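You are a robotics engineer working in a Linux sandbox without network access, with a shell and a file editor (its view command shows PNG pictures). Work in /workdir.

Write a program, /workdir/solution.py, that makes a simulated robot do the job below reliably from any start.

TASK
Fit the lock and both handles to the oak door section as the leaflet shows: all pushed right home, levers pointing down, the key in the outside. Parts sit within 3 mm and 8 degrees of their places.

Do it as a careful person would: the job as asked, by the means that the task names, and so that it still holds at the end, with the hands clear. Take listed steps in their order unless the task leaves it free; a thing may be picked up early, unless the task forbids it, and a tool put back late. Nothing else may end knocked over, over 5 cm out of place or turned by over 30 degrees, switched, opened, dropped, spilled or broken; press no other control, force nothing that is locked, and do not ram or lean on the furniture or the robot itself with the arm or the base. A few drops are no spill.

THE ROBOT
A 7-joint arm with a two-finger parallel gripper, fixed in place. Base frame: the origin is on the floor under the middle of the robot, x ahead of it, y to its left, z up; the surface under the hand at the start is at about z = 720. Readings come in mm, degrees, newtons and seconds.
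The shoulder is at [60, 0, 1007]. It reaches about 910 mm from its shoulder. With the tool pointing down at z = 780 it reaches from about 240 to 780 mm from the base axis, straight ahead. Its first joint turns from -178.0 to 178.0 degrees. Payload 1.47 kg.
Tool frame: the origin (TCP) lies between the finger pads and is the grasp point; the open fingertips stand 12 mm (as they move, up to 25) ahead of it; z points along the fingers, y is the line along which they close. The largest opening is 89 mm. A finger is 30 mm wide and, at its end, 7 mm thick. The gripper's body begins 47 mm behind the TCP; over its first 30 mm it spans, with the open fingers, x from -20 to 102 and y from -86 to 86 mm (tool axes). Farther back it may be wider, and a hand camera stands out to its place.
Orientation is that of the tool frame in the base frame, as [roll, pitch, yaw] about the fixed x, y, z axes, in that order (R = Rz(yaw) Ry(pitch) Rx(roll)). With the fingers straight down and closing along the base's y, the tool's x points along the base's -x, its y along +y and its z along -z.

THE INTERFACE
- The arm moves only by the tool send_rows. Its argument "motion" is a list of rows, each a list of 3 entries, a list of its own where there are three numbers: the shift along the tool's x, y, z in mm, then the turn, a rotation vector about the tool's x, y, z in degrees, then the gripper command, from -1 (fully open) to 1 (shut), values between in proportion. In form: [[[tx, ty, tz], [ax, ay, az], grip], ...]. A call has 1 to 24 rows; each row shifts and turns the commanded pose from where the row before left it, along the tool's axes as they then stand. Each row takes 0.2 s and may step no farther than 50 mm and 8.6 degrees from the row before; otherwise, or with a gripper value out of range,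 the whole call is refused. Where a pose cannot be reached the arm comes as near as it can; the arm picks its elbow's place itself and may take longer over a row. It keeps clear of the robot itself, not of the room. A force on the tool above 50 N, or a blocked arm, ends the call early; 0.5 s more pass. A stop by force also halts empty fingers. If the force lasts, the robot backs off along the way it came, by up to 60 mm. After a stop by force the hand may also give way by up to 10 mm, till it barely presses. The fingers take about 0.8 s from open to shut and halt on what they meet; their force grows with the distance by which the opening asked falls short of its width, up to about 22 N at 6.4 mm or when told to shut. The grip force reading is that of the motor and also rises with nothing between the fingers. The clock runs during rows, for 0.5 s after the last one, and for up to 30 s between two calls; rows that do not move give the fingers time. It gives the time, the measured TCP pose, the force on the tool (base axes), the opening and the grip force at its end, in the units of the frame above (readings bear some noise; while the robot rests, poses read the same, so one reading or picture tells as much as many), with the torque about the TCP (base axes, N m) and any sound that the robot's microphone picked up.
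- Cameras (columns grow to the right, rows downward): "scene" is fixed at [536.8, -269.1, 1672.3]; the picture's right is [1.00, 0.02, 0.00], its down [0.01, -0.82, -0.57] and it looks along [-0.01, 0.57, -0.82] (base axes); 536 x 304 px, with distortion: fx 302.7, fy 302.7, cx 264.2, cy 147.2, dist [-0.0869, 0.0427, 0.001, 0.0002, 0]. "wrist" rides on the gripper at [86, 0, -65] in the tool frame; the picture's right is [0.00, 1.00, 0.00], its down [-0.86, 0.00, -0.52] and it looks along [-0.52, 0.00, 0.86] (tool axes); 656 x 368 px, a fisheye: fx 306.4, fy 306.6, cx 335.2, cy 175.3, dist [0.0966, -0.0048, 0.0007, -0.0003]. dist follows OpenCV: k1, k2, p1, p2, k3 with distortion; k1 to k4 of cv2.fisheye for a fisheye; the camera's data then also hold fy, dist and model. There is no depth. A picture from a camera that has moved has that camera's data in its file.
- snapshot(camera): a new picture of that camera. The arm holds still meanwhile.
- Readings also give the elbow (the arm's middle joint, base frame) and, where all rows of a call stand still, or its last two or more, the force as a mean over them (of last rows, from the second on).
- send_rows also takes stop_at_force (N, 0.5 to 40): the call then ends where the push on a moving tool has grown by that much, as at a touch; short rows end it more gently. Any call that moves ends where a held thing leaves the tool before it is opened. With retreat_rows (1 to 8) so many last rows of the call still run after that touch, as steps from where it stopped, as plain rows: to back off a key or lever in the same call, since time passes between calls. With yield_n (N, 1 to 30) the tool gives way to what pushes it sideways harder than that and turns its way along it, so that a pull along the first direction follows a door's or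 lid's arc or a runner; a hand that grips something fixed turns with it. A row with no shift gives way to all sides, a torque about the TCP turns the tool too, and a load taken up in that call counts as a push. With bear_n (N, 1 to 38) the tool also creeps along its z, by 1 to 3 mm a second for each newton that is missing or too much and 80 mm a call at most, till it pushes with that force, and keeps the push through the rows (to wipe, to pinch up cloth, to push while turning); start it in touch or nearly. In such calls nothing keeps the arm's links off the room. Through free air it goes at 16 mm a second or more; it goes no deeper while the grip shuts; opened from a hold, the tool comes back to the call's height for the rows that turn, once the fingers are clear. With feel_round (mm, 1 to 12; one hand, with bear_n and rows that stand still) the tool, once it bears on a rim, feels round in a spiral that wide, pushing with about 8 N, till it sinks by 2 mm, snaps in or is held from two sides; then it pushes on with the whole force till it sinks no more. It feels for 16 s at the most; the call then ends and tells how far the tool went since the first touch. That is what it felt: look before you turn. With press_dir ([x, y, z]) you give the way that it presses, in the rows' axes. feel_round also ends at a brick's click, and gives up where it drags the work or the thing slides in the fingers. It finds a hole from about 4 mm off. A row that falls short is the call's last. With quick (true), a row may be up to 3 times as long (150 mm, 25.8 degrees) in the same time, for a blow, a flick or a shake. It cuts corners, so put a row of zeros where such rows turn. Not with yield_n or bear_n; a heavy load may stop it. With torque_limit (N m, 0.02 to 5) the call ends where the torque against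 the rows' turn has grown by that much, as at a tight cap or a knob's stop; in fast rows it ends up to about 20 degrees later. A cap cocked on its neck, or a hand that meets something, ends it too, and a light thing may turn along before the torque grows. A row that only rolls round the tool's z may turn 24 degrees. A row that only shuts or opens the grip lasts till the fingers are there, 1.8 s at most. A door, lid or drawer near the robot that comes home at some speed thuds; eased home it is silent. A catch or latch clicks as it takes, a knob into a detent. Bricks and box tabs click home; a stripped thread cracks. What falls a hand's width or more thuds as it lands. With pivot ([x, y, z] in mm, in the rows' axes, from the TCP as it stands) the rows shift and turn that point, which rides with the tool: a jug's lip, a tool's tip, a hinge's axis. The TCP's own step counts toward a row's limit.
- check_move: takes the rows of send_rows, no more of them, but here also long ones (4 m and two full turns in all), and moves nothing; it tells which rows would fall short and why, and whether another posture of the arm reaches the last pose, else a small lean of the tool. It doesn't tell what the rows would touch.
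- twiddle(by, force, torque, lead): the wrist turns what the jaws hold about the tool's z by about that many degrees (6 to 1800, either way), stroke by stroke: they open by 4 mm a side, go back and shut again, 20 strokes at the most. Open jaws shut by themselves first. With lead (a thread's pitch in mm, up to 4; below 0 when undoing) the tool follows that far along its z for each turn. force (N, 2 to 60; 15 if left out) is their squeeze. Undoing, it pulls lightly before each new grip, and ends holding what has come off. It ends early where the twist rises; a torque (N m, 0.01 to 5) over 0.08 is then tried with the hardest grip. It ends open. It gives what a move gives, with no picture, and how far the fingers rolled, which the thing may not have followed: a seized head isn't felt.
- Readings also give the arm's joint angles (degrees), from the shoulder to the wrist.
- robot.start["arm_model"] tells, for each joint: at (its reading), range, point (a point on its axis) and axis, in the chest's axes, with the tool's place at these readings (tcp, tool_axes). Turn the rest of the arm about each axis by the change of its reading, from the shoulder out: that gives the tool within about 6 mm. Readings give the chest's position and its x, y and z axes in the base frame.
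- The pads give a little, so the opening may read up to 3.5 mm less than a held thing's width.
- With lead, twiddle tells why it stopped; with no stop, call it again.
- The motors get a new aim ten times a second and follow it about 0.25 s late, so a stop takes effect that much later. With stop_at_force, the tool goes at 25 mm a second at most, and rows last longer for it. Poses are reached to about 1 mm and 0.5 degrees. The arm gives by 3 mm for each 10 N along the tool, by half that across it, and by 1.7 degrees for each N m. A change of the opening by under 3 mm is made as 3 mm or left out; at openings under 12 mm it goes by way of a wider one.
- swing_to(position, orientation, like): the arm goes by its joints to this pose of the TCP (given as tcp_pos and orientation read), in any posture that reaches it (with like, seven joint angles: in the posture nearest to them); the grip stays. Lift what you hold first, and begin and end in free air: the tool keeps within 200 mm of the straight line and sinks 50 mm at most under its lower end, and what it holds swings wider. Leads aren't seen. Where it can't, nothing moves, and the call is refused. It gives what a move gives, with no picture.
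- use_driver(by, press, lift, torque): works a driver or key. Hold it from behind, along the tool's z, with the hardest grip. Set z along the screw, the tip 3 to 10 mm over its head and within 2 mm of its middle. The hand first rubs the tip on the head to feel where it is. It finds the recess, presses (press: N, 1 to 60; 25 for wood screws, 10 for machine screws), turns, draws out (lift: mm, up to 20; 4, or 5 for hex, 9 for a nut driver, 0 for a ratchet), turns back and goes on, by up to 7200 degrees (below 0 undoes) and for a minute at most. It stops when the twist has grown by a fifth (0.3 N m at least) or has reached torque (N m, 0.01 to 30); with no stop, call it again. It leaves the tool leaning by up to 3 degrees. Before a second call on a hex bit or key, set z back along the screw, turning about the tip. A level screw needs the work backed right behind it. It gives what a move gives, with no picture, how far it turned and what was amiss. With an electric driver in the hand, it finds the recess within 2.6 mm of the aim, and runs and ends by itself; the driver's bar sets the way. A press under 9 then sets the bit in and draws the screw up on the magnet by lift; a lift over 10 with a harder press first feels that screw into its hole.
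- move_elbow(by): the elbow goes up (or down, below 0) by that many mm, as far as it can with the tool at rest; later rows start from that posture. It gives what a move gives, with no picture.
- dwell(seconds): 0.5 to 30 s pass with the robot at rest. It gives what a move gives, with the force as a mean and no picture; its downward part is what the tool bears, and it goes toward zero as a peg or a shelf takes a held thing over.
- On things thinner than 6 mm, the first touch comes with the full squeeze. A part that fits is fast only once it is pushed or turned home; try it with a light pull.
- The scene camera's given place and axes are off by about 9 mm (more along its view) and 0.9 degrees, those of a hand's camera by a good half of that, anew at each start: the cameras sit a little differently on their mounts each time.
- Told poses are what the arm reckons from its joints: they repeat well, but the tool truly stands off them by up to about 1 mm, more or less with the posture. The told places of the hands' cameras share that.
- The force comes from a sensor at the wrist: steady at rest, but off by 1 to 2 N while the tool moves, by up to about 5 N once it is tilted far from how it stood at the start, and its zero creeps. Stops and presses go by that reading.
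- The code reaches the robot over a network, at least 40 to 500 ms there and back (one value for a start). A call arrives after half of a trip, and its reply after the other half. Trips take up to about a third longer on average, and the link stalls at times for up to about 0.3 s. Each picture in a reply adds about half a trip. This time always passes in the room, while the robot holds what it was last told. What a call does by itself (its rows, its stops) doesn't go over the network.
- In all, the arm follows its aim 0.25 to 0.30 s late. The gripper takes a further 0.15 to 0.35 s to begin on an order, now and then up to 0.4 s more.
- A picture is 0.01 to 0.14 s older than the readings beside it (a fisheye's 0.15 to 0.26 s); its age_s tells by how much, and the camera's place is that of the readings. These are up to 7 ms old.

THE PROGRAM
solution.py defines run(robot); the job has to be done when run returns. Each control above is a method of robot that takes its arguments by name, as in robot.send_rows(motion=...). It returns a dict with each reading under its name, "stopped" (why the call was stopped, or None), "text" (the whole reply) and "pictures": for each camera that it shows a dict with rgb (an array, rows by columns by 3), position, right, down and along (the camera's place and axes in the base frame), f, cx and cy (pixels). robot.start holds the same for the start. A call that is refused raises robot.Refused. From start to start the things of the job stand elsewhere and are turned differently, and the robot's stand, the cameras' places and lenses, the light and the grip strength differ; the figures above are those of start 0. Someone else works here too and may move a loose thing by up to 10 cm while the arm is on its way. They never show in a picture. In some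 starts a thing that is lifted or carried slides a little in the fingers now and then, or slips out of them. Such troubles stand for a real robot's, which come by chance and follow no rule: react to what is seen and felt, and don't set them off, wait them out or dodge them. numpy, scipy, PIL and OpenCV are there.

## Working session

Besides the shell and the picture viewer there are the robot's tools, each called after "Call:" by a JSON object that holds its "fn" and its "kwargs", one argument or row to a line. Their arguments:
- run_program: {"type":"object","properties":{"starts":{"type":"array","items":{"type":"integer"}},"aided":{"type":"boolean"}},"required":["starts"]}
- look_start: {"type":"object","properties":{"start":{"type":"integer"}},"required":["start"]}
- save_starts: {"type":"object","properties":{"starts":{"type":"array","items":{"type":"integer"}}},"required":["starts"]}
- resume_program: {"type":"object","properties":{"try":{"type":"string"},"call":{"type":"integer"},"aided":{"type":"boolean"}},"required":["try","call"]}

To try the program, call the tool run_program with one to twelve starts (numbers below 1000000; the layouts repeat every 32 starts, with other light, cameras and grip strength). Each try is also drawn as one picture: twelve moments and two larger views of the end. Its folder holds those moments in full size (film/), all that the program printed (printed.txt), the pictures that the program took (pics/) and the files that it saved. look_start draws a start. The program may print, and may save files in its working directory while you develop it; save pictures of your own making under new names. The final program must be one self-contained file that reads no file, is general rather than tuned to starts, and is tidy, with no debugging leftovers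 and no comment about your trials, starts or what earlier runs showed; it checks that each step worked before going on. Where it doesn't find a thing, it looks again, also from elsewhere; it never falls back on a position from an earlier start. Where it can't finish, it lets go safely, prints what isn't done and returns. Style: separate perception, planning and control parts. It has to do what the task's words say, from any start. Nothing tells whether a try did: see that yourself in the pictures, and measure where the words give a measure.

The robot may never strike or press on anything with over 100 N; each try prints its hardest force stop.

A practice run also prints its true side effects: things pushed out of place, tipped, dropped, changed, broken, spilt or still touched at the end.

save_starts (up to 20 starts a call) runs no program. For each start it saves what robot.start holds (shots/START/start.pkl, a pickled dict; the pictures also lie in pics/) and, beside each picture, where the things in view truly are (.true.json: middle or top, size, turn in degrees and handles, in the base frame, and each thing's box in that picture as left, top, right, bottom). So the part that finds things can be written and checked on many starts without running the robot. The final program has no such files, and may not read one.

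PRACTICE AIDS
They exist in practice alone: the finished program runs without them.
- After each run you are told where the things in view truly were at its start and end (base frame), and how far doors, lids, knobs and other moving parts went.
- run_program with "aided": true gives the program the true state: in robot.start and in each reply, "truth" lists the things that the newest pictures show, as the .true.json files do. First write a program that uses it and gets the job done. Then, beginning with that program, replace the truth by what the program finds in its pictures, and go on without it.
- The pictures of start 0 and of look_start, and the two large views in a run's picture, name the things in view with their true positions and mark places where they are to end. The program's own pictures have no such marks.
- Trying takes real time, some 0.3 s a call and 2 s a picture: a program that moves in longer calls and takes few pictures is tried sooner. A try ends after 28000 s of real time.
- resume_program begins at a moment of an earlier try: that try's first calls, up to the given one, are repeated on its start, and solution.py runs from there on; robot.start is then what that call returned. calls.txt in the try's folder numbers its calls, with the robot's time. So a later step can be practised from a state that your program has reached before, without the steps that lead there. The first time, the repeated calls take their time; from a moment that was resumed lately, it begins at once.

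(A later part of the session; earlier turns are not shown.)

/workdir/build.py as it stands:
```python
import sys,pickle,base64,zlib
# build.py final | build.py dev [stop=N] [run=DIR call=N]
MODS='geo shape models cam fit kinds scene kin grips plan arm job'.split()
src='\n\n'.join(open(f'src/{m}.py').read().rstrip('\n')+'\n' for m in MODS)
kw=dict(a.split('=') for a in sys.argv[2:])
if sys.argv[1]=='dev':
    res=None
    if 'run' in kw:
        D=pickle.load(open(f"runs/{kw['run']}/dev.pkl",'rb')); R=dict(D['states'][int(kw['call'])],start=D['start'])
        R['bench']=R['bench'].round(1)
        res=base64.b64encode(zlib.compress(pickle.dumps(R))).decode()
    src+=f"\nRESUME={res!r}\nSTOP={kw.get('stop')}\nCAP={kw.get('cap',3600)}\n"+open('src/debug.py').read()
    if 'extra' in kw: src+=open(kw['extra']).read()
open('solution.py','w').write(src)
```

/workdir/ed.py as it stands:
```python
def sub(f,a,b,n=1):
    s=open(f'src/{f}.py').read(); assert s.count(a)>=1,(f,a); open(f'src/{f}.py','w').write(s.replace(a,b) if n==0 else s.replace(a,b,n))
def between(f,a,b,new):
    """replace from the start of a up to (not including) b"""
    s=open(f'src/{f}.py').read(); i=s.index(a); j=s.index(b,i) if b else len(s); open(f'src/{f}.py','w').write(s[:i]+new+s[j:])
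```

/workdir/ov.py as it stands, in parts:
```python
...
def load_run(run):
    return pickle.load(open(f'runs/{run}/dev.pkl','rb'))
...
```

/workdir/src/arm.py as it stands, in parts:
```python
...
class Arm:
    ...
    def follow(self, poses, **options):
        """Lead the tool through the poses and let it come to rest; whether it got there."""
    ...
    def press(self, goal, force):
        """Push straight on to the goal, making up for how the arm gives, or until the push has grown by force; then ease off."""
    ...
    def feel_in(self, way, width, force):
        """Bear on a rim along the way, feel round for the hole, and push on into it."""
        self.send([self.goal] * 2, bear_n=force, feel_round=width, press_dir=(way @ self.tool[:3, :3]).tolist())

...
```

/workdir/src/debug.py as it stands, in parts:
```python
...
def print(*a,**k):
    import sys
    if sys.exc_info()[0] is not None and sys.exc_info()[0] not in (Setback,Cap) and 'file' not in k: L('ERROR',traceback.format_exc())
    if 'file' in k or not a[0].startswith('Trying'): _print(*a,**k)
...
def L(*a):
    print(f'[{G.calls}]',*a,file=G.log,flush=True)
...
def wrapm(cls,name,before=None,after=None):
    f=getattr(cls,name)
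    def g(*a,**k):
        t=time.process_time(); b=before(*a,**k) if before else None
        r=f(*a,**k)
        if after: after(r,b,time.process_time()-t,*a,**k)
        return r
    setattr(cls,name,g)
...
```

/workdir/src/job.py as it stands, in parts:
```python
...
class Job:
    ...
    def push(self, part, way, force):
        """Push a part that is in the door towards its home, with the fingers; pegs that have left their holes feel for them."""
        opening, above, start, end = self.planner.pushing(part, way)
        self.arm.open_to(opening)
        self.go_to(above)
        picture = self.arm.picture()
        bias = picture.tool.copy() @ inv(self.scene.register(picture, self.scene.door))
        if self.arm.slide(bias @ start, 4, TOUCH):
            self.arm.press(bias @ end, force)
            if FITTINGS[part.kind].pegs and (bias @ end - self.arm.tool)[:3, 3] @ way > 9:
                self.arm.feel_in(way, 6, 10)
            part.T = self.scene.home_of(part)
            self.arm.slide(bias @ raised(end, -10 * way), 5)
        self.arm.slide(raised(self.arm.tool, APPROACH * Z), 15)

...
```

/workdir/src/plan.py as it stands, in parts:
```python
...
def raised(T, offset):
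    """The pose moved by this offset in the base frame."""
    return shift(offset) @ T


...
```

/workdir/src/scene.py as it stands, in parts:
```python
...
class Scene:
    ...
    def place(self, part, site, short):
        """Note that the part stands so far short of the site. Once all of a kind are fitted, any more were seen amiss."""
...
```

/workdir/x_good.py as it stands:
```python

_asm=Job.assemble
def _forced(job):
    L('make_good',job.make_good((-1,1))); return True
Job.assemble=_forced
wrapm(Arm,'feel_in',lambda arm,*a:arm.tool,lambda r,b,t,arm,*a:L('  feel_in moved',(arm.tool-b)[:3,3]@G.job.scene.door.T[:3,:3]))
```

```bash
cd /workdir; grep -vE "reg |anchor" runs/057_start130/log.txt | sed -E 's/(lock|cylind|keyhol)[01] [^ ]+ [^ ]+ //g' | cut -c1-190 | head -70
```

```text
[984]  inspect 4 lever0 0.51 -6.0(-1.6) lever1 0.54 -12.4(-10.5) rose1 0.48 -8.9(-10.7) rose0 0.55 -1.1(-0.3) PROUD ['lever', 'lever', 'rose'] LOST [] 3s
[984]  push lever 10
[998]   press 10 moved [ 0.5  9.3 21.8] left [-0.5  3.7 -2. ]
[1000]  push lever 10
[1006]   slide stop 18.8 short F [-1.   1.7 -0.1]
[1007]   press 10 moved [-3.2 -4.1 12. ] left [  2.4 -15.2  11.2]
[1009]  push rose 10
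[1015]   slide stop 16.4 short F [0.1 1.4 0.8]
[1016]   press 10 moved [ 0.4 -2.5  0.4] left [ -0.5 -16.3  -0.3]
[1017]   feel_in moved [ 3.3 -0.6 -2.6]
[1029]  inspect 4 lever0 0.58 -2.6(-0.9) lever1 0.51 -15.6(-11.2) rose1 0.58 -12.8(-12.1) rose0 0.50 -1.1(-0.3) PROUD ['lever', 'lever', 'rose'] LOST [] 2s
[1029]  push lever 10
[1042]   press 10 moved [-0.2  6.2 16.2] left [-0.   3.7 -2. ]
[1044]  push lever 10
[1050]   slide stop 17.6 short F [-0.8  2.8 -0.7]
[1051]   press 10 moved [-2.1 -8.  13.5] left [  2.4 -14.6   9.1]
[1053]  push rose 10
[1059]   slide stop 16.6 short F [0.  2.1 0.6]
[1060]   press 10 moved [-0.3 -7.4  0.6] left [ -0.4 -16.4  -0.5]
[1061]   feel_in moved [ 8.6 -4.7 12.2]
[1063]    stop: row 4: the held thing left the tool; the commanded pose is now the measured one F [-1.1 -0.2 -0.5] []
[1063]   slide stop 25.9 short F [-0.9  0.6 -0.5]
[1073]  inspect 4 lever0 0.56 -2.0(1.2) lever1 0.49 -15.5(-11.9) rose1 0.51 -9.8(-8.5) rose0 0.52 -0.7(-0.3) PROUD ['keyhole plate', 'lever', 'lever', 'rose'] LOST [] 3s
[1073]  push keyhole plate 10
[1083]   slide stop 6.4 short F [-1.1 -0.8  0.6]
[1084]   press 10 moved [-0.1  9.7  0.7] left [-0.2  3.2 -0.6]
[1086]  push lever 16
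[1096]   press 16 moved [-0.2  5.6 15.8] left [ 0.1  2.8 -1.6]
[1098]  push lever 16
[1110]   press 16 moved [ -2.  -19.4  26.5] left [ 1.8 -2.9 -2.9]
[1112]  push rose 16
[1122]   slide stop 15.1 short F [-0.6  3.1 -0.3]
[1123]   press 16 moved [  0.2 -17.    0.4] left [-0.1 -3.3 -0.4]
[1135]  inspect 4 lever0 0.55 -9.9(-5.8) lever1 0.60 -0.2(0.8) rose1 0.62 0.1(-0.1) rose0 0.64 0.4(0.4) PROUD ['lever'] LOST [] 3s
[1135]  push lever 25
[1149]   press 25 moved [-1.3 14.  27.9] left [ 0.7  2.6 -3.2]
[1160]  inspect 4 lever0 0.57 -0.3(1.2) lever1 0.61 -4.5(-3.4) rose1 0.65 0.1(-0.1) rose0 0.66 0.5(0.4) PROUD ['lever'] LOST [] 3s
[1160]  push lever 25
[1168]   press 25 moved [-2.2 -8.8 19.9] left [ 1.9 -2.8 -2.6]
[1179]  inspect 4 lever0 0.59 -1.3(0.5) lever1 0.58 -0.2(0.8) rose1 0.63 0.1(0.7) rose0 0.63 0.7(0.4) PROUD [] LOST [] 3s
[1179] make_good True
[1179]  route None 0s q [ 82.2  53.7  -5.2  36.  -16.8 108.3 -51.5]
[1179] END clock 2344 cpu 21 wall 534
```

```bash
cd /workdir && cat > e5.py <<'E'
from ed import *
sub('job','''                self.arm.feel_in(way, 6, 10)
''','''                self.arm.follow(self.planner.rub(self.arm.tool, way), stop_at_force=16)
                self.arm.press(raised(bias @ end, 3 * Z), force)
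''')
sub('job','''with the fingers; pegs that have left their holes feel for them."""''','''with the fingers; if its pegs stand on the door, rub it into place."""''')
s=open('src/plan.py').read().rstrip('\n')+'''

    def rub(self, tool, way):
        """Poses of the tool that bear on a part which has dropped off its holes, and lift it over them to and fro."""
        aside = np.cross(way, Z)
        return [raised(tool, 1.3 * way + rise * Z + 1.3 * np.sin(np.pi * rise) * aside) for rise in np.arange(0, 6.1, 0.25)]
'''
open('src/plan.py','w').write(s)
E
python3 e5.py; cat >> x_good.py <<'E'
wrapm(Planner,'rub',None,lambda r,b,t,*a:L('  rub'))
E
python3 build.py dev run=053_start130 call=974 cap=4000 extra=x_good.py
```

```text
(no output)
```

Call:
{"fn": "resume_program", "kwargs": {
  "try": "053_start130",
  "call": 974,
  "aided": true
}}

```text
start 130: the program ran to its end; ended at 2328 s after 200 calls; force stops 0; side effects: none; picture: runs/058_start130/film.png
truly, at the start (base frame, mm): sash lock middle [-8.0, 745.0, 763.0], turned 129.0 degrees; square spindle middle [608.0, 304.0, 747.0], turned -45.0 degrees; lock cylinder middle [562.0, 244.0, 751.0], turned -45.0 degrees; lever rose middle [244.0, 786.0, 731.0], turned -132.0 degrees; keyhole plate middle [131.0, 649.0, 754.0], turned -47.0 degrees; steel lever middle [159.0, 515.0, 729.0], turned 154.0 degrees; lever rose middle [304.0, 278.0, 745.0], turned 59.0 degrees; keyhole plate middle [488.0, 290.0, 754.0], turned -45.0 degrees; steel lever middle [335.0, 448.0, 738.0], turned -8.0 degrees; door key middle [501.0, 200.0, 747.0], turned -45.0 degrees
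truly, at the end (base frame, mm): sash lock middle [301.0, 505.0, 879.0], turned -45.0 degrees; lock cylinder middle [274.0, 478.0, 860.0], turned -45.0 degrees; lever rose middle [302.0, 553.0, 857.0], turned 139.0 degrees; keyhole plate middle [294.0, 459.0, 859.0], turned -45.0 degrees; steel lever middle [274.0, 580.0, 804.0], turned 138.0 degrees; lever rose middle [342.0, 516.0, 860.0], turned -43.0 degrees; keyhole plate middle [254.0, 498.0, 859.0], turned -45.0 degrees; steel lever middle [372.0, 486.0, 808.0], turned -45.0 degrees; door key middle [501.0, 200.0, 747.0], turned -45.0 degrees; lock board middle [86.0, 668.0, 752.0], turned -47.0 degrees; leaflet middle [641.0, 533.0, 853.0], turned -44.0 degrees
truly, parts that move: brown sample box lid flap turns from 90 (shut) to 0 (open) degrees: 0 at the start, 0 to 0 on the way, 0 at the end
All parts are fitted and home.
```

```bash
cd /workdir; grep -vE "reg |anchor" runs/058_start130/log.txt | sed -E 's/(lock|cylind|keyhol)[01] [^ ]+ [^ ]+ //g' | cut -c1-190 | head -70
```

```text
[984]  inspect 4 lever0 0.52 -6.0(-1.6) lever1 0.53 -12.5(-10.5) rose1 0.49 -8.9(-10.7) rose0 0.55 -1.1(-0.3) PROUD ['lever', 'lever', 'rose'] LOST [] 3s
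[984]  push lever 10
[998]   press 10 moved [-0.5  9.6 21.6] left [-0.1  3.2 -1.8]
[1000]  push lever 10
[1006]   slide stop 19.2 short F [-0.8  1.3  0.3]
[1007]   press 10 moved [-2.5 -4.4 13.4] left [  2.9 -15.2  10.4]
[1009]  push rose 10
[1015]   slide stop 16.5 short F [-0.3  2.   0.3]
[1016]   press 10 moved [ 0.6 -2.5  0.5] left [ -0.7 -16.4  -0.5]
[1016]   rub
[1019]   slide stop 15.7 short F [-0.8  3.   0.8]
[1020]   press 10 moved [-0.  -0.  -0.1] left [ -1.5 -15.8  -2.9]
[1032]  inspect 4 lever0 0.57 -1.7(-0.9) lever1 0.48 -16.0(-11.9) rose1 0.53 -12.2(-11.4) rose0 0.62 0.4(-0.3) PROUD ['keyhole plate', 'lever', 'lever', 'rose'] LOST [] 2s
[1032]  push keyhole plate 10
[1043]   press 10 moved [ 0.2  9.  -0. ] left [-0.6  3.3  0. ]
[1045]  push lever 10
[1056]   press 10 moved [-0.3  4.6 15.2] left [-0.2  3.5 -2.5]
[1058]  push lever 10
[1064]   slide stop 17.7 short F [-0.5  2.3 -0.8]
[1065]   press 10 moved [-2.5 -8.5 14. ] left [  2.3 -14.6   9.3]
[1067]  push rose 10
[1073]   slide stop 16.3 short F [ 0.1  2.3 -0.2]
[1074]   press 10 moved [-0.2 -5.2  0. ] left [ -0.2 -17.   -0.2]
[1074]   rub
[1077]   slide stop 16.0 short F [0.1 3.7 0.4]
[1078]   press 10 moved [-0.3 -0.3 -0.2] left [ -0.2 -16.1  -2. ]
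[1090]  inspect 4 lever0 0.58 -2.0(-2.3) lever1 0.47 -15.4(-10.5) rose1 0.54 -13.4(-12.1) rose0 0.64 0.3(-0.3) PROUD ['lever', 'lever', 'rose'] LOST [] 2s
[1090]  push lever 16
[1103]   press 16 moved [ 0.1  6.2 16.2] left [ 0.4  3.4 -1.9]
[1105]  push lever 16
[1113]   press 16 moved [-4.  -9.2 18.9] left [  4.  -14.2   3.8]
[1115]  push rose 16
[1121]   slide stop 16.0 short F [-1.1  2.9 -0.1]
[1122]   press 16 moved [-0.2 -7.1  0.3] left [ -0.1 -16.3  -1.2]
[1122]   rub
[1126]   press 16 moved [-0.1 -0.3  1. ] left [ -1.4 -15.   -5.3]
[1138]  inspect 4 lever0 0.57 -0.4(-0.2) lever1 0.48 -17.3(-11.9) rose1 0.59 -13.7(-12.8) rose0 0.53 -0.3(-0.3) PROUD ['lever', 'rose'] LOST [] 2s
[1138]  push lever 25
[1146]   slide stop 26.3 short F [ 0.7  3.7 -1.8]
[1147]   press 25 moved [ -6.2 -10.4  19.5] left [  5.8 -13.8   2.6]
[1149]  push rose 25
[1157]   press 25 moved [ -1.5 -10.2   4.8] left [  1.4 -14.5  -4.6]
[1157]   rub
[1161]   slide stop 29.9 short F [-0.8  2.9 -0.4]
[1162]   press 25 moved [-0.7  0.1  1.5] left [  2.5 -13.7  -6.3]
[1174]  inspect 4 lever0 0.55 -3.8(-3.0) lever1 0.50 -15.0(-10.5) rose1 0.53 -12.9(-12.1) rose0 0.52 -0.9(-1.0) PROUD ['lever', 'lever', 'rose'] LOST [] 3s
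[1174] make_good False
[1174]  route None 0s q [ 82.   53.7  -4.5  36.  -17.4 108.4 -51.1]
[1174] END clock 2328 cpu 17 wall 548
```

```bash
cd /workdir && python3 - <<'E'
from ov import *
D=load_run('058_start130'); print([s['call'] for s in D['shots']][:40])
E
python3 zv.py r=058 kind=rose 130:982 130:984 130:1030 130:1032 130:1088 130:1090 plain=1 R=50 scale=4; cat zv.py | head -30
```

```text
[977, 979, 981, 984, 991, 1004, 1013, 1025, 1027, 1029, 1032, 1039, 1049, 1062, 1071, 1083, 1085, 1087, 1090, 1097, 1109, 1119, 1131, 1133, 1135, 1138, 1142, 1153, 1167, 1169, 1171, 1174]
# zv.py r=048 5:579 ... kind=plate : zoomed crops round the loose item of that kind nearest the picture's middle
from ov import *
kw=dict(a.split('=') for a in sys.argv[1:] if '=' in a); ims=[]; Ds={}; R=int(kw.get('R',60))
for a in [a for a in sys.argv[1:] if '=' not in a]:
    run,c=a.split(':'); run=run if '_' in run else kw['r']+'_start'+run
    D=Ds.setdefault(run,None) or load_run(run); Ds[run]=D
    c=min(s['call'] for s in D['shots'] if s['call']>=int(c))
    p,sc,part,s=shot(run,D,c,kw.get('after','1')=='1')
    its=[i for i in sc.items if kw['kind'] in i.kind.name]
    it=part if part in its else min(its,key=lambda i:np.linalg.norm(p.project(i.centre[None])[0]-(328,184))+1000*(i.home is not None))
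    u,v=np.clip(p.project(it.centre[None])[0].astype(int),R,(656-R,368-R))
    ims.append(draw(p,[] if 'plain' in kw else [it],float(kw.get('scale',4)),(u-R,v-R,u+R,v+R),others=sc.items,label=f'{run[9:]}:{c}'))
n=int(kw.get('cols',3)); ims+=[0*ims[0]]*(-len(ims)%n)
cv2.imwrite('ov.png',np.vstack([np.hstack(ims[i:i+n]) for i in range(0,len(ims),n)]))
```

View /workdir/ov.png

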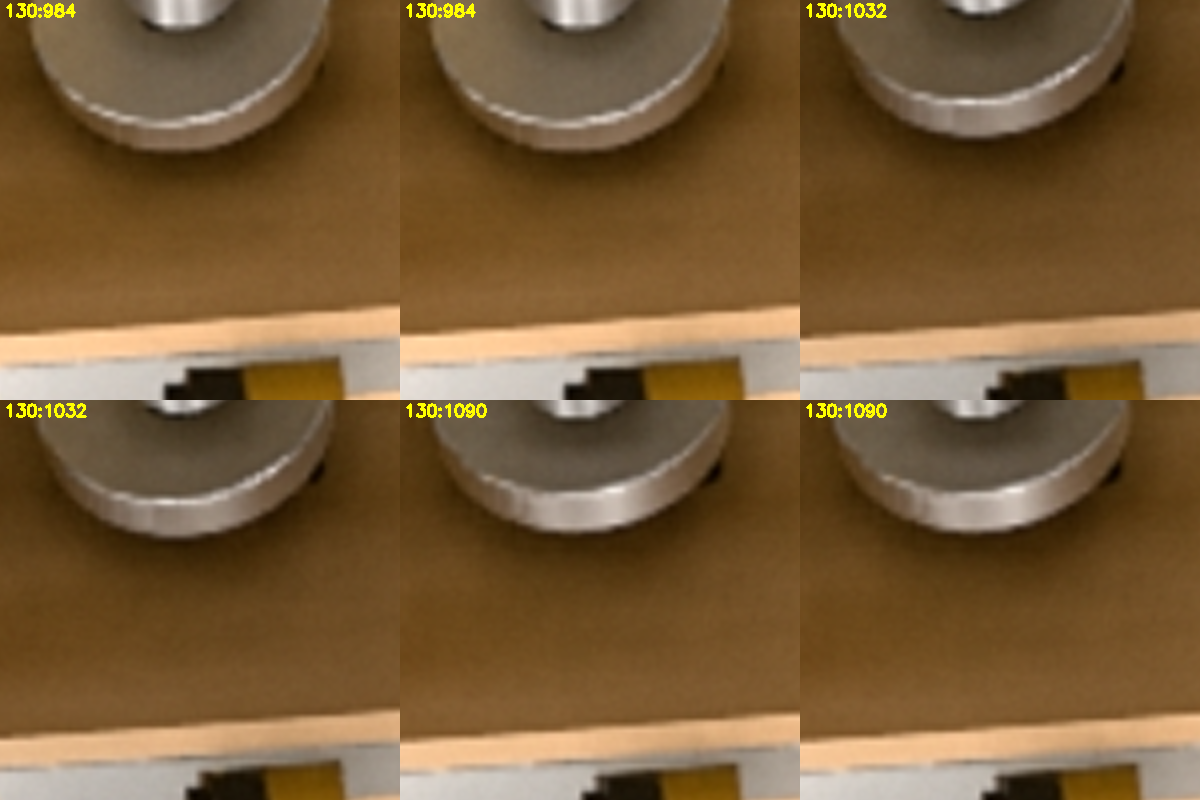

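```bash
cd /workdir && ls && wc -l src/*.py && cat src/job.py
```

```text
a.png
bad1.pkl
bad2.pkl
bad7.pkl
bak
build.py
cal0.pkl
cal1.pkl
corr0.npy
dev.py
disc_cases.pkl
discs.pkl
door0.npy
ds1.pkl
ds2.pkl
e1.py
e2.py
e3.py
e4.py
e5.py
ed.py
fin.py
g1.pkl
g1.txt
g2.pkl
g2.txt
held.pkl
hv.py
lab.py
lg
lv
mont.py
mount0.npy
mv.py
o1.txt
o2.txt
old
ov.png
ov.py
oz.py
p1.py
p10.py
p11.py
p12.py
p2.py
p3.py
p4.py
p5.py
p6.py
p7.py
p8.py
p9.py
pics
pm.py
pv.py
rect.py
res_A.pkl
res_B.pkl
res_C.pkl
res_D.pkl
res_E.pkl
res_Load.pkl
rt.py
runs
se.py
shots
show.py
sm
solution.py
src
start0
sv.py
t1.py
t10.py
t11.py
t12.py
t13.py
t2.py
t20.py
t21.py
t22.py
t23.py
t24.py
t25.py
t26.py
t27.py
t28.py
t29.py
t3.py
t30.py
t31.py
t32.py
t33.py
t34.py
t35.py
t36.py
t37.py
t38.py
t39.py
t4.py
t40.py
t41.py
t42.py
t43.py
t44.py
t45.py
t46.py
t47.py
t48.py
t49.py
t5.py
t50.py
t51.py
t52.py
t53.py
t54.py
t55.py
t56.py
t57.py
t58.py
t59.py
t6.py
t60.py
t61.py
t62.py
t63.py
t64.py
t65.py
t66.py
t67.py
t68.py
t69.py
t7.py
t70.py
t71.py
t72.py
t73.py
t74.py
t75.py
t76.py
t77.py
t78.py
t79.py
t8.py
t80.py
t81.py
t82.py
t83.py
t84.py
t84b.py
t85.py
t86.py
t87.py
t88.py
t89.py
t9.py
t90.py
t91.py
t92.py
t93.py
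t94.py
t95.py
tt.py
v
x20.py
x21.py
x22.py
x23.py
x24.py
x25.py
x26.py
x27.py
x_good.py
x_unseat.py
xdrop.py
xraw.py
zv.py
   106 src/arm.py
   181 src/cam.py
   120 src/debug.py
   113 src/fit.py
    83 src/geo.py
   151 src/grips.py
   439 src/job.py
    60 src/kin.py
    83 src/kinds.py
   161 src/models.py
   544 src/plan.py
   468 src/scene.py
   193 src/shape.py
  2702 total
# =============================================================================
# Control: the job
# =============================================================================

TOUCH = 4.0                         # N
PUSHES = 10, 10, 16, 25             # N, for a part that stays out
FAR_OUT = 3.5
MOST_FEEDS = 9
MOST_REFITS = 2                     # of a part that is stuck on the door
MOST_MOVES = 90
MOST_SEARCHES = 4                   # of the whole bench, for one part
MOST_TRIES = 14                     # at moving one part


class Job:
    """Finds the parts, and fits them one by one."""

    def __init__(self, robot):
        self.arm, self.scene, self.load, self.searches = Arm(robot), Scene(), None, 0
        self.nudged, self.refits, self.troubles = Counter(), Counter(), (Setback, robot.Refused, ValueError)
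        self.planner = Planner(Kinematics(robot.start), self.arm.mount, self.scene)

    # ---- going and looking ----

    def travel(self, goal):
        """Go to the goal by a free way; whether there is one."""
        load = self.load and (self.load.part.shape, self.load.held)
        obstacles = self.planner.obstacles(self.load and self.load.part)
        if self.planner.gap(self.arm.tool, self.arm.width, obstacles, 0, load) < 0:
            self.arm.slide(raised(self.arm.tool, 40 * Z), 4, TOUCH)
        legs = self.planner.route(self.arm.tool, self.arm.q, goal, self.arm.width, obstacles, load)
        for leg in legs or ():
            start = self.arm.tool
            if not self.arm.go(leg):
                self.arm.slide(in_steps(self.arm.tool, start, 25, 5)[0], 3, 2 * TOUCH)
                self.arm.slide(raised(self.arm.tool, APPROACH * Z), 4, 2 * TOUCH)
                self.feel_load()
                raise Setback("the arm was stopped on its way")
        self.feel_load()
        return legs is not None

    def go_to(self, goal):
        if not self.travel(goal):
            raise Setback("there is no free way")

    def rise(self, height):
        """Take the tool up to this height over the bench, if it is lower and there is a way."""
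        if (rise := self.scene.height + height - self.arm.tool[2, 3]) > 0:
            self.travel(raised(self.arm.tool, rise * Z))

    def look_from(self, poses):
        return [self.arm.picture() for T in poses if self.travel(T)]

    def survey(self):
        """Find the door, set the camera's place by it, and find all else."""
        pictures = []
        for views, spots in self.planner.door_searches():
            pictures += self.look_from(views)
            if self.scene.find_door(spots, pictures):
                break
        else:
            raise Setback("the door section is not to be seen")
        pictures += self.look_from(self.planner.bench_views(0))
        self.scene.calibrate(pictures)
        self.scene.find_missing(pictures, self.scene.door.centre, BENCH_RADIUS)
        self.scene.calibrate(pictures + self.look_from(self.planner.door_views((-1, 1))))

    def search(self, pictures=()):
        """Look for what is missing: round the place where it was lost, or else over the whole bench, each time from other places."""
        lost = list(self.scene.lost)
        self.searches = 0 if lost else self.searches + 1
        centre, radius = (np.r_[lost[0].centre[:2], self.scene.height], 250) if lost else (self.scene.door.centre, BENCH_RADIUS)
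        at_door = self.scene.door.distance(centre[None], 160) < 160
        pictures = [*pictures, *self.look_from(self.planner.wide_views(centre) if lost else self.planner.bench_views(self.searches))]
        close = self.look_from(self.planner.door_views((-1, 1))) if at_door else []
        self.rise(330)
        self.scene.review(pictures + close, centre, radius)
        if not lost:
            self.scene.map_bench(pictures)
        for item in lost if close else ():
            self.scene.find_hanging(item, close)
        self.scene.find_missing(pictures + close, centre, radius, tumbled=True)
        self.scene.lost = []
        if close and self.scene.inspect(close):
            self.make_good((-1, 1))

    def examine(self, thing, count):
        """Look closely at this thing and its neighbours, and more widely for any that are gone."""
        pictures = self.look_from(self.planner.views_round(thing, count))
        self.scene.review(pictures, thing.centre, 130)
        if self.scene.lost:
            self.search(pictures)
            raise Setback("something is not where it was")
        return pictures

    # ---- holding ----

    def feel_load(self):
        """Tell by the opening whether the load is still between the pads as it was."""
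        if self.load and not self.load.in_doubt and abs(self.arm.width - self.load.contact.width) > 3.5:
            self.arm.rest(5)
            self.load.in_doubt = True
        if self.load and self.arm.width < 1.2:
            part, self.load, part.T = self.load.part, None, self.arm.tool @ self.load.held
            part.home = (site := self.planner.entered(part)) and site.home
            self.scene.forget(part)
            self.arm.open_to(12)
            raise Setback(f"the {part.kind.name} slipped from the fingers")

    def watch_load(self):
        """Take a picture, and see in it how the load sits in the fingers."""
        self.feel_load()
        picture, part = self.arm.picture(), self.load.part
        self.load.see(picture.in_tool_frame(self.scene.without(part)))
        part.T = picture.tool @ self.load.held
        return picture

    def trust_load(self, site):
        """A load whose pose is in doubt goes nowhere but onto the bench."""
        if self.load.in_doubt and site.base is not None:
            raise Setback(f"the {self.load.part.kind.name} has moved far in the fingers")

    def held_grip(self):
        return Grip(self.load.contact, inv(self.load.held), 0.0, self.load.exact)

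    def pick(self, part, move):
        take, grip = move.take, move.grip
        self.arm.open_to(take.opening)
        self.go_to(raised(take.tool, APPROACH * take.away))
        try:
            for gap, step in ((20, 4), (0, 1.0)):
                if not self.scene.confirm(part, self.arm.picture()):
                    raise Setback(f"the {part.kind.name} is not where it was")
                goal = raised(part.T @ grip.tool, gap * take.away)
                if not self.arm.slide(goal, step, TOUCH) and gap_between(self.arm.tool, goal)[0] > 2.5:
                    raise Setback(f"the hand met something on its way to the {part.kind.name}")
            self.scene.confirm(part, self.arm.picture())
            load = Load(part, grip, self.arm.tool)
            self.arm.open_to(0)
            if abs(self.arm.width - grip.width) > 2.5:
                raise Setback(f"the fingers did not close right on the {part.kind.name}")
            load.see(self.arm.picture().in_tool_frame(self.scene.without(part)))
            if not self.arm.slide(raised(self.arm.tool, take.lift), 4, 14) and self.arm.rest(5) > 1.2:
                raise Setback(f"the {part.kind.name} does not come up")
        except Setback:
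            part.failed.append(grip)
            self.let_go(take)
            raise
        self.load = load
        self.watch_load()

    def let_go(self, stance):
        self.load = None
        self.arm.open_to(stance.opening)
        self.arm.slide(raised(self.arm.tool, 12 * stance.away), 3)
        self.arm.slide(raised(self.arm.tool, (APPROACH - 12) * stance.away), 12)

    def park(self):
        """Put the load away, and make good whatever it has pushed out of place."""
        self.watch_load()
        move = self.planner.parking(self.load.part, self.held_grip(), self.load.in_doubt)
        with contextlib.suppress(Setback):
            if move is not None:
                self.put(move)
        if self.load:
            self.set_down()
        if self.scene.fitted():
            self.make_good((-1, 1))

    def set_down(self):
        """Lower the load onto a free spot of the bench, however it comes to lie."""
        part = self.load.part
        any(self.travel(T) for T in self.planner.over_free_spots(part, self.load.held, self.arm.width))
        height = apply(self.arm.tool @ self.load.held, part.shape.outline)[:, 2].min() - self.scene.height
        self.arm.slide(raised(self.arm.tool, -(height + 10) * Z), 1.5, TOUCH)
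        part.T = self.arm.tool @ self.load.held
        self.let_go(Stance(self.arm.tool, Z, self.arm.width + 12, 0))

    def nudge(self, part):
        """Push or drag the part to where the fingers have room; if that doesn't help, it goes another way."""
        self.nudged[part.kind] += 1
        ways = self.planner.ways_out(part)
        pushes, drags = ([(*nudge, on_top) for nudge in itertools.islice(self.planner.nudges(part, ways, on_top), count)]
                         for on_top, count in ((False, 2), (True, 2 * (part.kind is not LOCK))))
        if not (nudges := pushes[:1] + drags[:1] + pushes[1:] + drags[1:]):
            raise Setback(f"there is no way to get at the {part.kind.name}")
        start, shove, on_top = nudges[(self.nudged[part.kind] - 1) // 2 % len(nudges)]
        self.arm.open_to(0)
        self.go_to(raised(start, APPROACH * Z))
        if self.arm.slide(raised(start, 4 * on_top * Z), 3, TOUCH):
            if on_top:
                self.arm.press(raised(start, -14 * Z), 4)
            before = self.arm.tool
            self.arm.slide(raised(self.arm.goal, shove - 1.3 * on_top * Z), 2, 12)
            part.T = raised(part.T, (self.arm.tool - before)[:3, 3] * (1, 1, 0) - 6 * (not on_top) * unit(shove))
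        self.arm.slide(raised(self.arm.tool, APPROACH * Z), 8)

    def move_aside(self, part):
        """Move the part, or one that is in its way, into the open; whether there is a grip for that."""
        for thing in [part, *self.scene.neighbours(part, 25)] if len(part.failed) < 3 else ():
            if thing is not part and self.planner.clearing(thing):
                self.examine(thing, 3)
            if move := self.planner.clearing(thing):
                self.pick(thing, move)
                self.park()
                return True
        part.failed.clear()
        return False

    # ---- putting in ----

    def sound(self, site):
        """Touch the door's top with the load's leading end, which tells its height better than a picture."""
        load, touches = self.load, []
        for resting, point in self.planner.soundings(load.part.kind, site):
            if not touches:
                self.go_to(raised(resting, 16 * Z) @ inv(load.held))
                self.watch_load()
                self.trust_load(site)
            self.arm.slide(raised(resting, 3 * Z) @ inv(load.held), 2, TOUCH)
            touches.append((self.arm.touch_down(8, 0.6), point))
            self.arm.slide(raised(self.arm.tool, 8 * Z), 4)
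        self.arm.slide(raised(self.arm.tool, -30 * site.way), 10)
        load.touches, load.in_doubt = touches, load.in_doubt or any(tool is None for tool, _ in touches)
        self.trust_load(site)

    def aim(self, site):
        """Look at the load and the site; where the load has to go, by the arm's own reckoning."""
        picture, load = self.watch_load(), self.load
        told = picture.tool
        target = told @ inv(self.scene.register(picture, site.base)) @ self.scene.target(load.part, site, picture)
        if load.touches and site.sideways:
            heights = [apply(inv(self.scene.door.T) @ tool @ load.held, point)[2] for tool, point in load.touches]
            roll = np.degrees((heights[0] - heights[-1]) / (2 * FITTINGS[load.part.kind].pegs or 1))
            target = nudged(target, site.way, 0, np.mean(heights) - (target - site.T)[2, 3], roll)
            load.in_doubt |= abs(np.mean(heights)) > 5
        self.trust_load(site)
        return target

    def approach(self, site):
        """Bring the load right before its site; where it has to go."""
        for _ in range(4):
            self.trust_load(site)
            if site.sideways:
                self.sound(site)
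            self.go_to(raised(site.T, -(site.depth + 24) * site.way) @ inv(self.load.held))
            self.lead(self.aim(site), site, site.depth + 5, 4)
            target = self.aim(site)
            if self.load.touches or not site.sideways:
                return target
            self.lead(target, site, site.depth + 24, 4, None)
        raise Setback(f"the {self.load.part.kind.name} doesn't stay put in the fingers")

    def short_of(self, target, site):
        return (target - self.arm.tool @ self.load.held)[:3, 3] @ site.way

    def lead(self, target, site, short, step, force=TOUCH):
        """Lead the load to this far short of the target; how far short it comes to be."""
        self.arm.slide(raised(target, -short * site.way) @ inv(self.load.held), step, force)
        return self.short_of(target, site)

    def feed(self, target, site, short, end):
        """Lead the load on from this far short of the target, slowly at first; how far short it comes to be."""
        for goal, step in ((max(end, short - 12), 0.6), (end, 1.2)):
            if short > goal and (short := self.lead(target, site, goal, step)) > goal + 1:
                break
        return short

    def work_in(self, site, end, enough, attempt):
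        """Lead the load in; how far short it comes to be. A lead-in moves it as it pushes; on a rim it feels round."""
        aim, short = self.approach(site), site.depth + 5
        offset, feels = np.zeros(3), itertools.cycle(np.multiply(GROPES, 1 + 0.8 * attempt) if site.home is None else FEELS)
        feel = next(feels)
        for _ in range(MOST_FEEDS if site.depth else 1):
            target = nudged(raised(aim, offset), site.way, *feel)
            self.lead(target, site, short, 1.0, None)
            unloaded = self.arm.force
            short = self.feed(target, site, short, end)
            if enough <= short < 15 and FITTINGS[self.load.part.kind].pegs:
                self.arm.feel_in(site.way, 2, 10)
                return self.short_of(target, site)
            if short < enough:
                break
            push = self.arm.force - unloaded
            sideways = push - (push @ site.way) * site.way
            led = np.linalg.norm(sideways) > 0.6 and (site.home is not None or short < site.depth - 5)
            if led and np.linalg.norm(offset + 0.6 * unit(sideways)) < 3:
                offset = offset + 0.6 * unit(sideways)
            else:
                feel = next(feels)
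            short = self.lead(target, site, short + 2.5, 1.5, None)
            self.watch_load()
            if self.load.in_doubt:
                break
        return short

    def put(self, move):
        """Bring the load to its site, and let it go once it is borne there; whether that worked.

        The spindle slides more easily than the first lever goes on, so that lever is pressed home while it bears on it.
        """
        site, part = move.site, self.load.part
        end, enough = ((move.leave.short, FITTINGS[part.kind].most_short + 1.5) if site.home is not None else
                       (-1.5, max(3, site.depth / 5)) if site.base else (-6, 12))
        lever = part.kind is LEVER and site.home is not None
        first_lever = lever and self.scene.unfitted(LEVER) == 2
        for attempt in range(2):
            short = self.work_in(site, 15, 17, attempt) if first_lever else self.work_in(site, end, enough, attempt)
            if first_lever and short < 17 and self.arm.touch_down(6, 2) is not None or lever and short < enough:
                self.arm.press(raised(self.arm.tool, (short - end + 3) * (site.way + 0.04 * first_lever * Z)), 10)
                short = self.short_of(site.T, site)
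            if short < enough and (not site.sideways or self.arm.touch_down(6, 1.5) is not None):
                self.feel_load()
                self.scene.place(part, site, max(short, 0))
                self.let_go(move.leave)
                return True
            self.arm.slide(raised(self.arm.tool, (self.short_of(site.T, site) - site.depth - 24) * site.way), 3)
        return False

    def push(self, part, way, force):
        """Push a part that is in the door towards its home, with the fingers; if its pegs stand on the door, rub it into place."""
        opening, above, start, end = self.planner.pushing(part, way)
        self.arm.open_to(opening)
        self.go_to(above)
        picture = self.arm.picture()
        bias = picture.tool.copy() @ inv(self.scene.register(picture, self.scene.door))
        if self.arm.slide(bias @ start, 4, TOUCH):
            self.arm.press(bias @ end, force)
            if FITTINGS[part.kind].pegs and (bias @ end - self.arm.tool)[:3, 3] @ way > 9:
                self.arm.follow(self.planner.rub(self.arm.tool, way), stop_at_force=16)
                self.arm.press(raised(bias @ end, 3 * Z), force)
            part.T = self.scene.home_of(part)
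            self.arm.slide(bias @ raised(end, -10 * way), 5)
        self.arm.slide(raised(self.arm.tool, APPROACH * Z), 15)

    def make_good(self, sides):
        """Look at the door from these sides, and push home whatever stands out; whether all is home.

        A part that stays far out all the while is given up for loose, to be taken off and fitted anew.
        """
        pushes, stuck = Counter(), [part for part in self.scene.fitted() if part.kind in REMOVABLE and self.refits[part] < MOST_REFITS]
        while proud := self.scene.inspect(self.look_from(self.planner.door_views(sides))):
            carriers = [part for part in proud if part.kind.through]        # other parts ride on these
            stuck = [part for part in stuck if self.scene.shortfall(part) > FAR_OUT]
            if any(pushes[part] == len(PUSHES) for part in proud):
                for part in stuck:
                    part.home, self.refits[part] = None, self.refits[part] + 1
                return False
            for part in carriers or proud:
                self.push(part, self.scene.way_home(part), PUSHES[pushes[part]])
                pushes[part] += 1
            sides = (-1, 1)
        return True

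    def advance(self, part):
        """Move the part once: into the door, off it if it is stuck there, or to where it can be taken better."""
        if not self.scene.reconsider(part, self.examine(part, 3)):
            raise Setback(f"what was taken for a {part.kind.name} is another part")
        if part.kind in REMOVABLE and (site := self.planner.entered(part)):
            if not self.move_aside(part):
                part.home = site.home
            return
        move = self.planner.next_move(part) if len(part.failed) < 3 else None
        if move is None:
            self.scene.dead_ends.append(part.centre)
            if not self.move_aside(part) and not self.scene.in_holder(part):
                self.nudge(part)
            raise Setback(f"the fingers had no room at the {part.kind.name}")
        if move.site.base in self.scene.of(*BOARDS):
            pictures = self.examine(Thing(part.shape, move.site.T), 2)
            if self.scene.find_in_holder(move.site.base, part.kind, pictures, SURE + 0.03):
                raise Setback(f"there is a {part.kind.name} in the holder already")
        self.pick(part, move)
        move = self.planner.carry_on(part, self.held_grip(), move)
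        if move is None:
            return self.park()
        if not self.put(move):
            raise Setback(f"the {part.kind.name} does not go in")
        if part.home is not None:
            if part.kind is not KEY:
                self.push(part, move.site.way, 10)
            self.make_good(self.scene.sides_of(move.site.way) if part.kind.anchor is None else (-1, 1))

    def next_step(self):
        """The kinds of part that the first unfinished step still needs."""
        return next(filter(None, ([kind for kind in kinds if self.scene.unfitted(kind)] for kinds in STEPS)), [])

    def assemble(self):
        """Work through the steps, going back to one that has come undone; whether all is home in the end."""
        tries, failed_checks = Counter(), 0
        for _ in range(MOST_MOVES):
            kinds = self.next_step()
            loose = [part for part in self.scene.of(*kinds) if part.home is None and tries[part.kind] < MOST_TRIES * len(part.kind.homes)]
            part = min(loose, key=lambda part: (part.setbacks, not self.scene.at_door(part), kinds.index(part.kind), -part.support), default=None)
            searches = MOST_SEARCHES if any(map(self.scene.lacks, kinds)) and not part else 2 * bool(kinds)
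            try:
                if self.load:
                    self.park()
                elif self.scene.lost or self.scene.missing() and self.searches < searches:
                    self.search()
                elif part:
                    tries[part.kind] += 1
                    self.advance(part)
                elif kinds or failed_checks >= 3:
                    break
                elif self.make_good((-1, 1)) and not self.next_step():
                    return True
                else:
                    raise Setback("not all parts are home")
            except self.troubles as trouble:
                print(f"Trying again: {trouble}.")
                failed_checks += not kinds
                if part:
                    part.setbacks += 1
        return False

    def withdraw(self):
        """Leave nothing in the hand, and the hand clear."""
        with contextlib.suppress(*self.troubles):
            if self.load:
                self.set_down()
            self.rise(330)

    def run(self):
        done = False
        try:
            self.survey()
            done = self.assemble()
        except self.troubles as trouble:
            print(f"Giving up: {trouble}.")
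        finally:
            self.withdraw()
            undone = [kind.name for kinds in STEPS for kind in kinds for _ in range(self.scene.unfitted(kind))]
            print("All parts are fitted and home." if done else
                  f"Not fitted: {', '.join(undone)}." if undone else "Not all parts could be pushed right home.")


def run(robot):
    Job(robot).run()
```

```bash
cd /workdir && cat src/arm.py && grep -n "def rub" -A14 src/plan.py && ls bak
```

```text
# =============================================================================
# Control: the arm, the hand and the hand camera
# =============================================================================

MOST_ROWS = 24


class Setback(Exception):
    """A step went wrong in a way that calls for a new look and a new plan."""


def told_pose(reply):
    return pose(Rotation.from_euler("xyz", reply["orientation"], degrees=True).as_matrix(), reply["tcp_pos"])


class Arm:
    """Moves the tool and keeps track of it: tool is where it is, goal where the motors were last told to take it."""

    def __init__(self, robot):
        self.robot, self.opening = robot, FULL_OPENING
        self.note(robot.start)
        view = robot.start["pictures"]["wrist"]
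        self.mount = Mount(inv(self.tool) @ frame(view["position"], view["right"], view["along"]))

    def note(self, reply, goal=None, trust=0.0):
        """Take in the readings. A goal that was followed is kept, but drawn towards the measured pose by trust."""
        self.tool, self.q = told_pose(reply), np.array(reply["joint angles"], float)
        self.width, self.force = max(0.0, reply["width"]), np.array(reply["wrist_force"], float)
        give = np.array([2.5, 1.0]) + np.array([0.8, 0.2]) * max(0, np.linalg.norm(self.force) - 2)
        followed = goal is not None and not reply["stopped"] and np.all(gap_between(goal, self.tool) < give)
        self.goal = blend(goal, self.tool, trust) if followed else self.tool

    def send(self, poses, **options):
        """One call through these poses; whether it ran to its end.

        The robot takes shifts in tenths of a mm, and its joints stick in short steps.
        """
        rows, goal = [], self.goal
        for T in poses:
            step = untwist(inv(goal) @ T)
            rows.append([step[:3].round(1).tolist(), step[3:].round(2).tolist(), 1 - 2 * self.opening / FULL_OPENING])
            goal = goal @ twist(rows[-1][0] + rows[-1][1])
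        reply = self.robot.send_rows(motion=rows, **options)
        self.note(reply, None if "bear_n" in options else goal, 0.35 * (max(np.linalg.norm(row[0]) for row in rows) > 2))
        return not reply["stopped"]

    def follow(self, poses, **options):
        """Lead the tool through the poses and let it come to rest; whether it got there."""
        poses = [T for A, B in zip([self.goal, *poses], [*poses, poses[-1]]) for T in in_steps(A, B, 44, 7.5)]
        while poses:
            poses[:1] = in_steps(self.goal, poses[0], 48, 8.3)
            batch, poses = poses[:MOST_ROWS], poses[MOST_ROWS:]
            if not self.send(batch, **options) or gap_between(self.tool, batch[-1])[0] > 20:
                return False
        return True

    def go(self, leg):
        """Go along a leg: by the joints if it gives a posture and that isn't refused; whether the tool got there."""
        if leg.posture is not None:
            goal = leg.poses[-1]
            angles = Rotation.from_matrix(goal[:3, :3]).as_euler("xyz", degrees=True)
            with contextlib.suppress(self.robot.Refused):
                self.note(self.robot.swing_to(position=goal[:3, 3].tolist(), orientation=angles.tolist(), like=leg.posture.tolist()))
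                return gap_between(self.tool, goal)[0] < 20
        return self.follow(leg.poses)

    def slide(self, goal, step, force=None):
        """Go straight to the goal in steps of this length, or until the push grows by force."""
        return self.follow(in_steps(self.goal, goal, step, 3), **({"stop_at_force": force} if force else {}))

    def press(self, goal, force):
        """Push straight on to the goal, making up for how the arm gives, or until the push has grown by force; then ease off."""
        way, unloaded, aim = unit((goal - self.goal)[:3, 3]), self.force, goal
        for _ in range(5):
            left = force - max(0, (unloaded - self.force) @ way)
            if left < 1 or not self.slide(aim, 1.0, left) or (goal - self.tool)[:3, 3] @ way < 0.5:
                break
            aim = raised(self.goal, ((goal - self.tool)[:3, 3] @ way) * way)
        self.slide(self.tool, 2)

    def touch_down(self, reach, force):
        """Sink by small steps until the tool is pushed up with this force; its pose then, or None."""
        start, unloaded = self.goal, self.force[2]
        for depth in np.arange(0.5, reach, 0.5):
            self.send([raised(start, -depth * Z)])
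            if self.force[2] - unloaded > force:
                return self.tool
        return None

    def feel_in(self, way, width, force):
        """Bear on a rim along the way, feel round for the hole, and push on into it."""
        self.send([self.goal] * 2, bear_n=force, feel_round=width, press_dir=(way @ self.tool[:3, :3]).tolist())

    def rest(self, rows):
        """Hold still for so many rows; the opening then."""
        self.send([self.goal] * rows)
        return self.width

    def open_to(self, opening):
        if abs(opening - self.opening) > 0.5:
            self.opening = min(opening, FULL_OPENING)
            self.send([self.goal])
            self.send([self.goal])

    def picture(self):
        return Picture(self.robot.snapshot(camera="wrist")["pictures"]["wrist"], self.tool, self.width, self.mount)
541:    def rub(self, tool, way):
542-        """Poses of the tool that bear on a part which has dropped off its holes, and lift it over them to and fro."""
543-        aside = np.cross(way, Z)
544-        return [raised(tool, 1.3 * way + rise * Z + 1.3 * np.sin(np.pi * rise) * aside) for rise in np.arange(0, 6.1, 0.25)]
solution_final_051.py
src_037
src_042
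src_045
src_046
src_047
src_048
src_049
src_050
src_052
src_053
src_a
src_ctx5
src_ctx6
```

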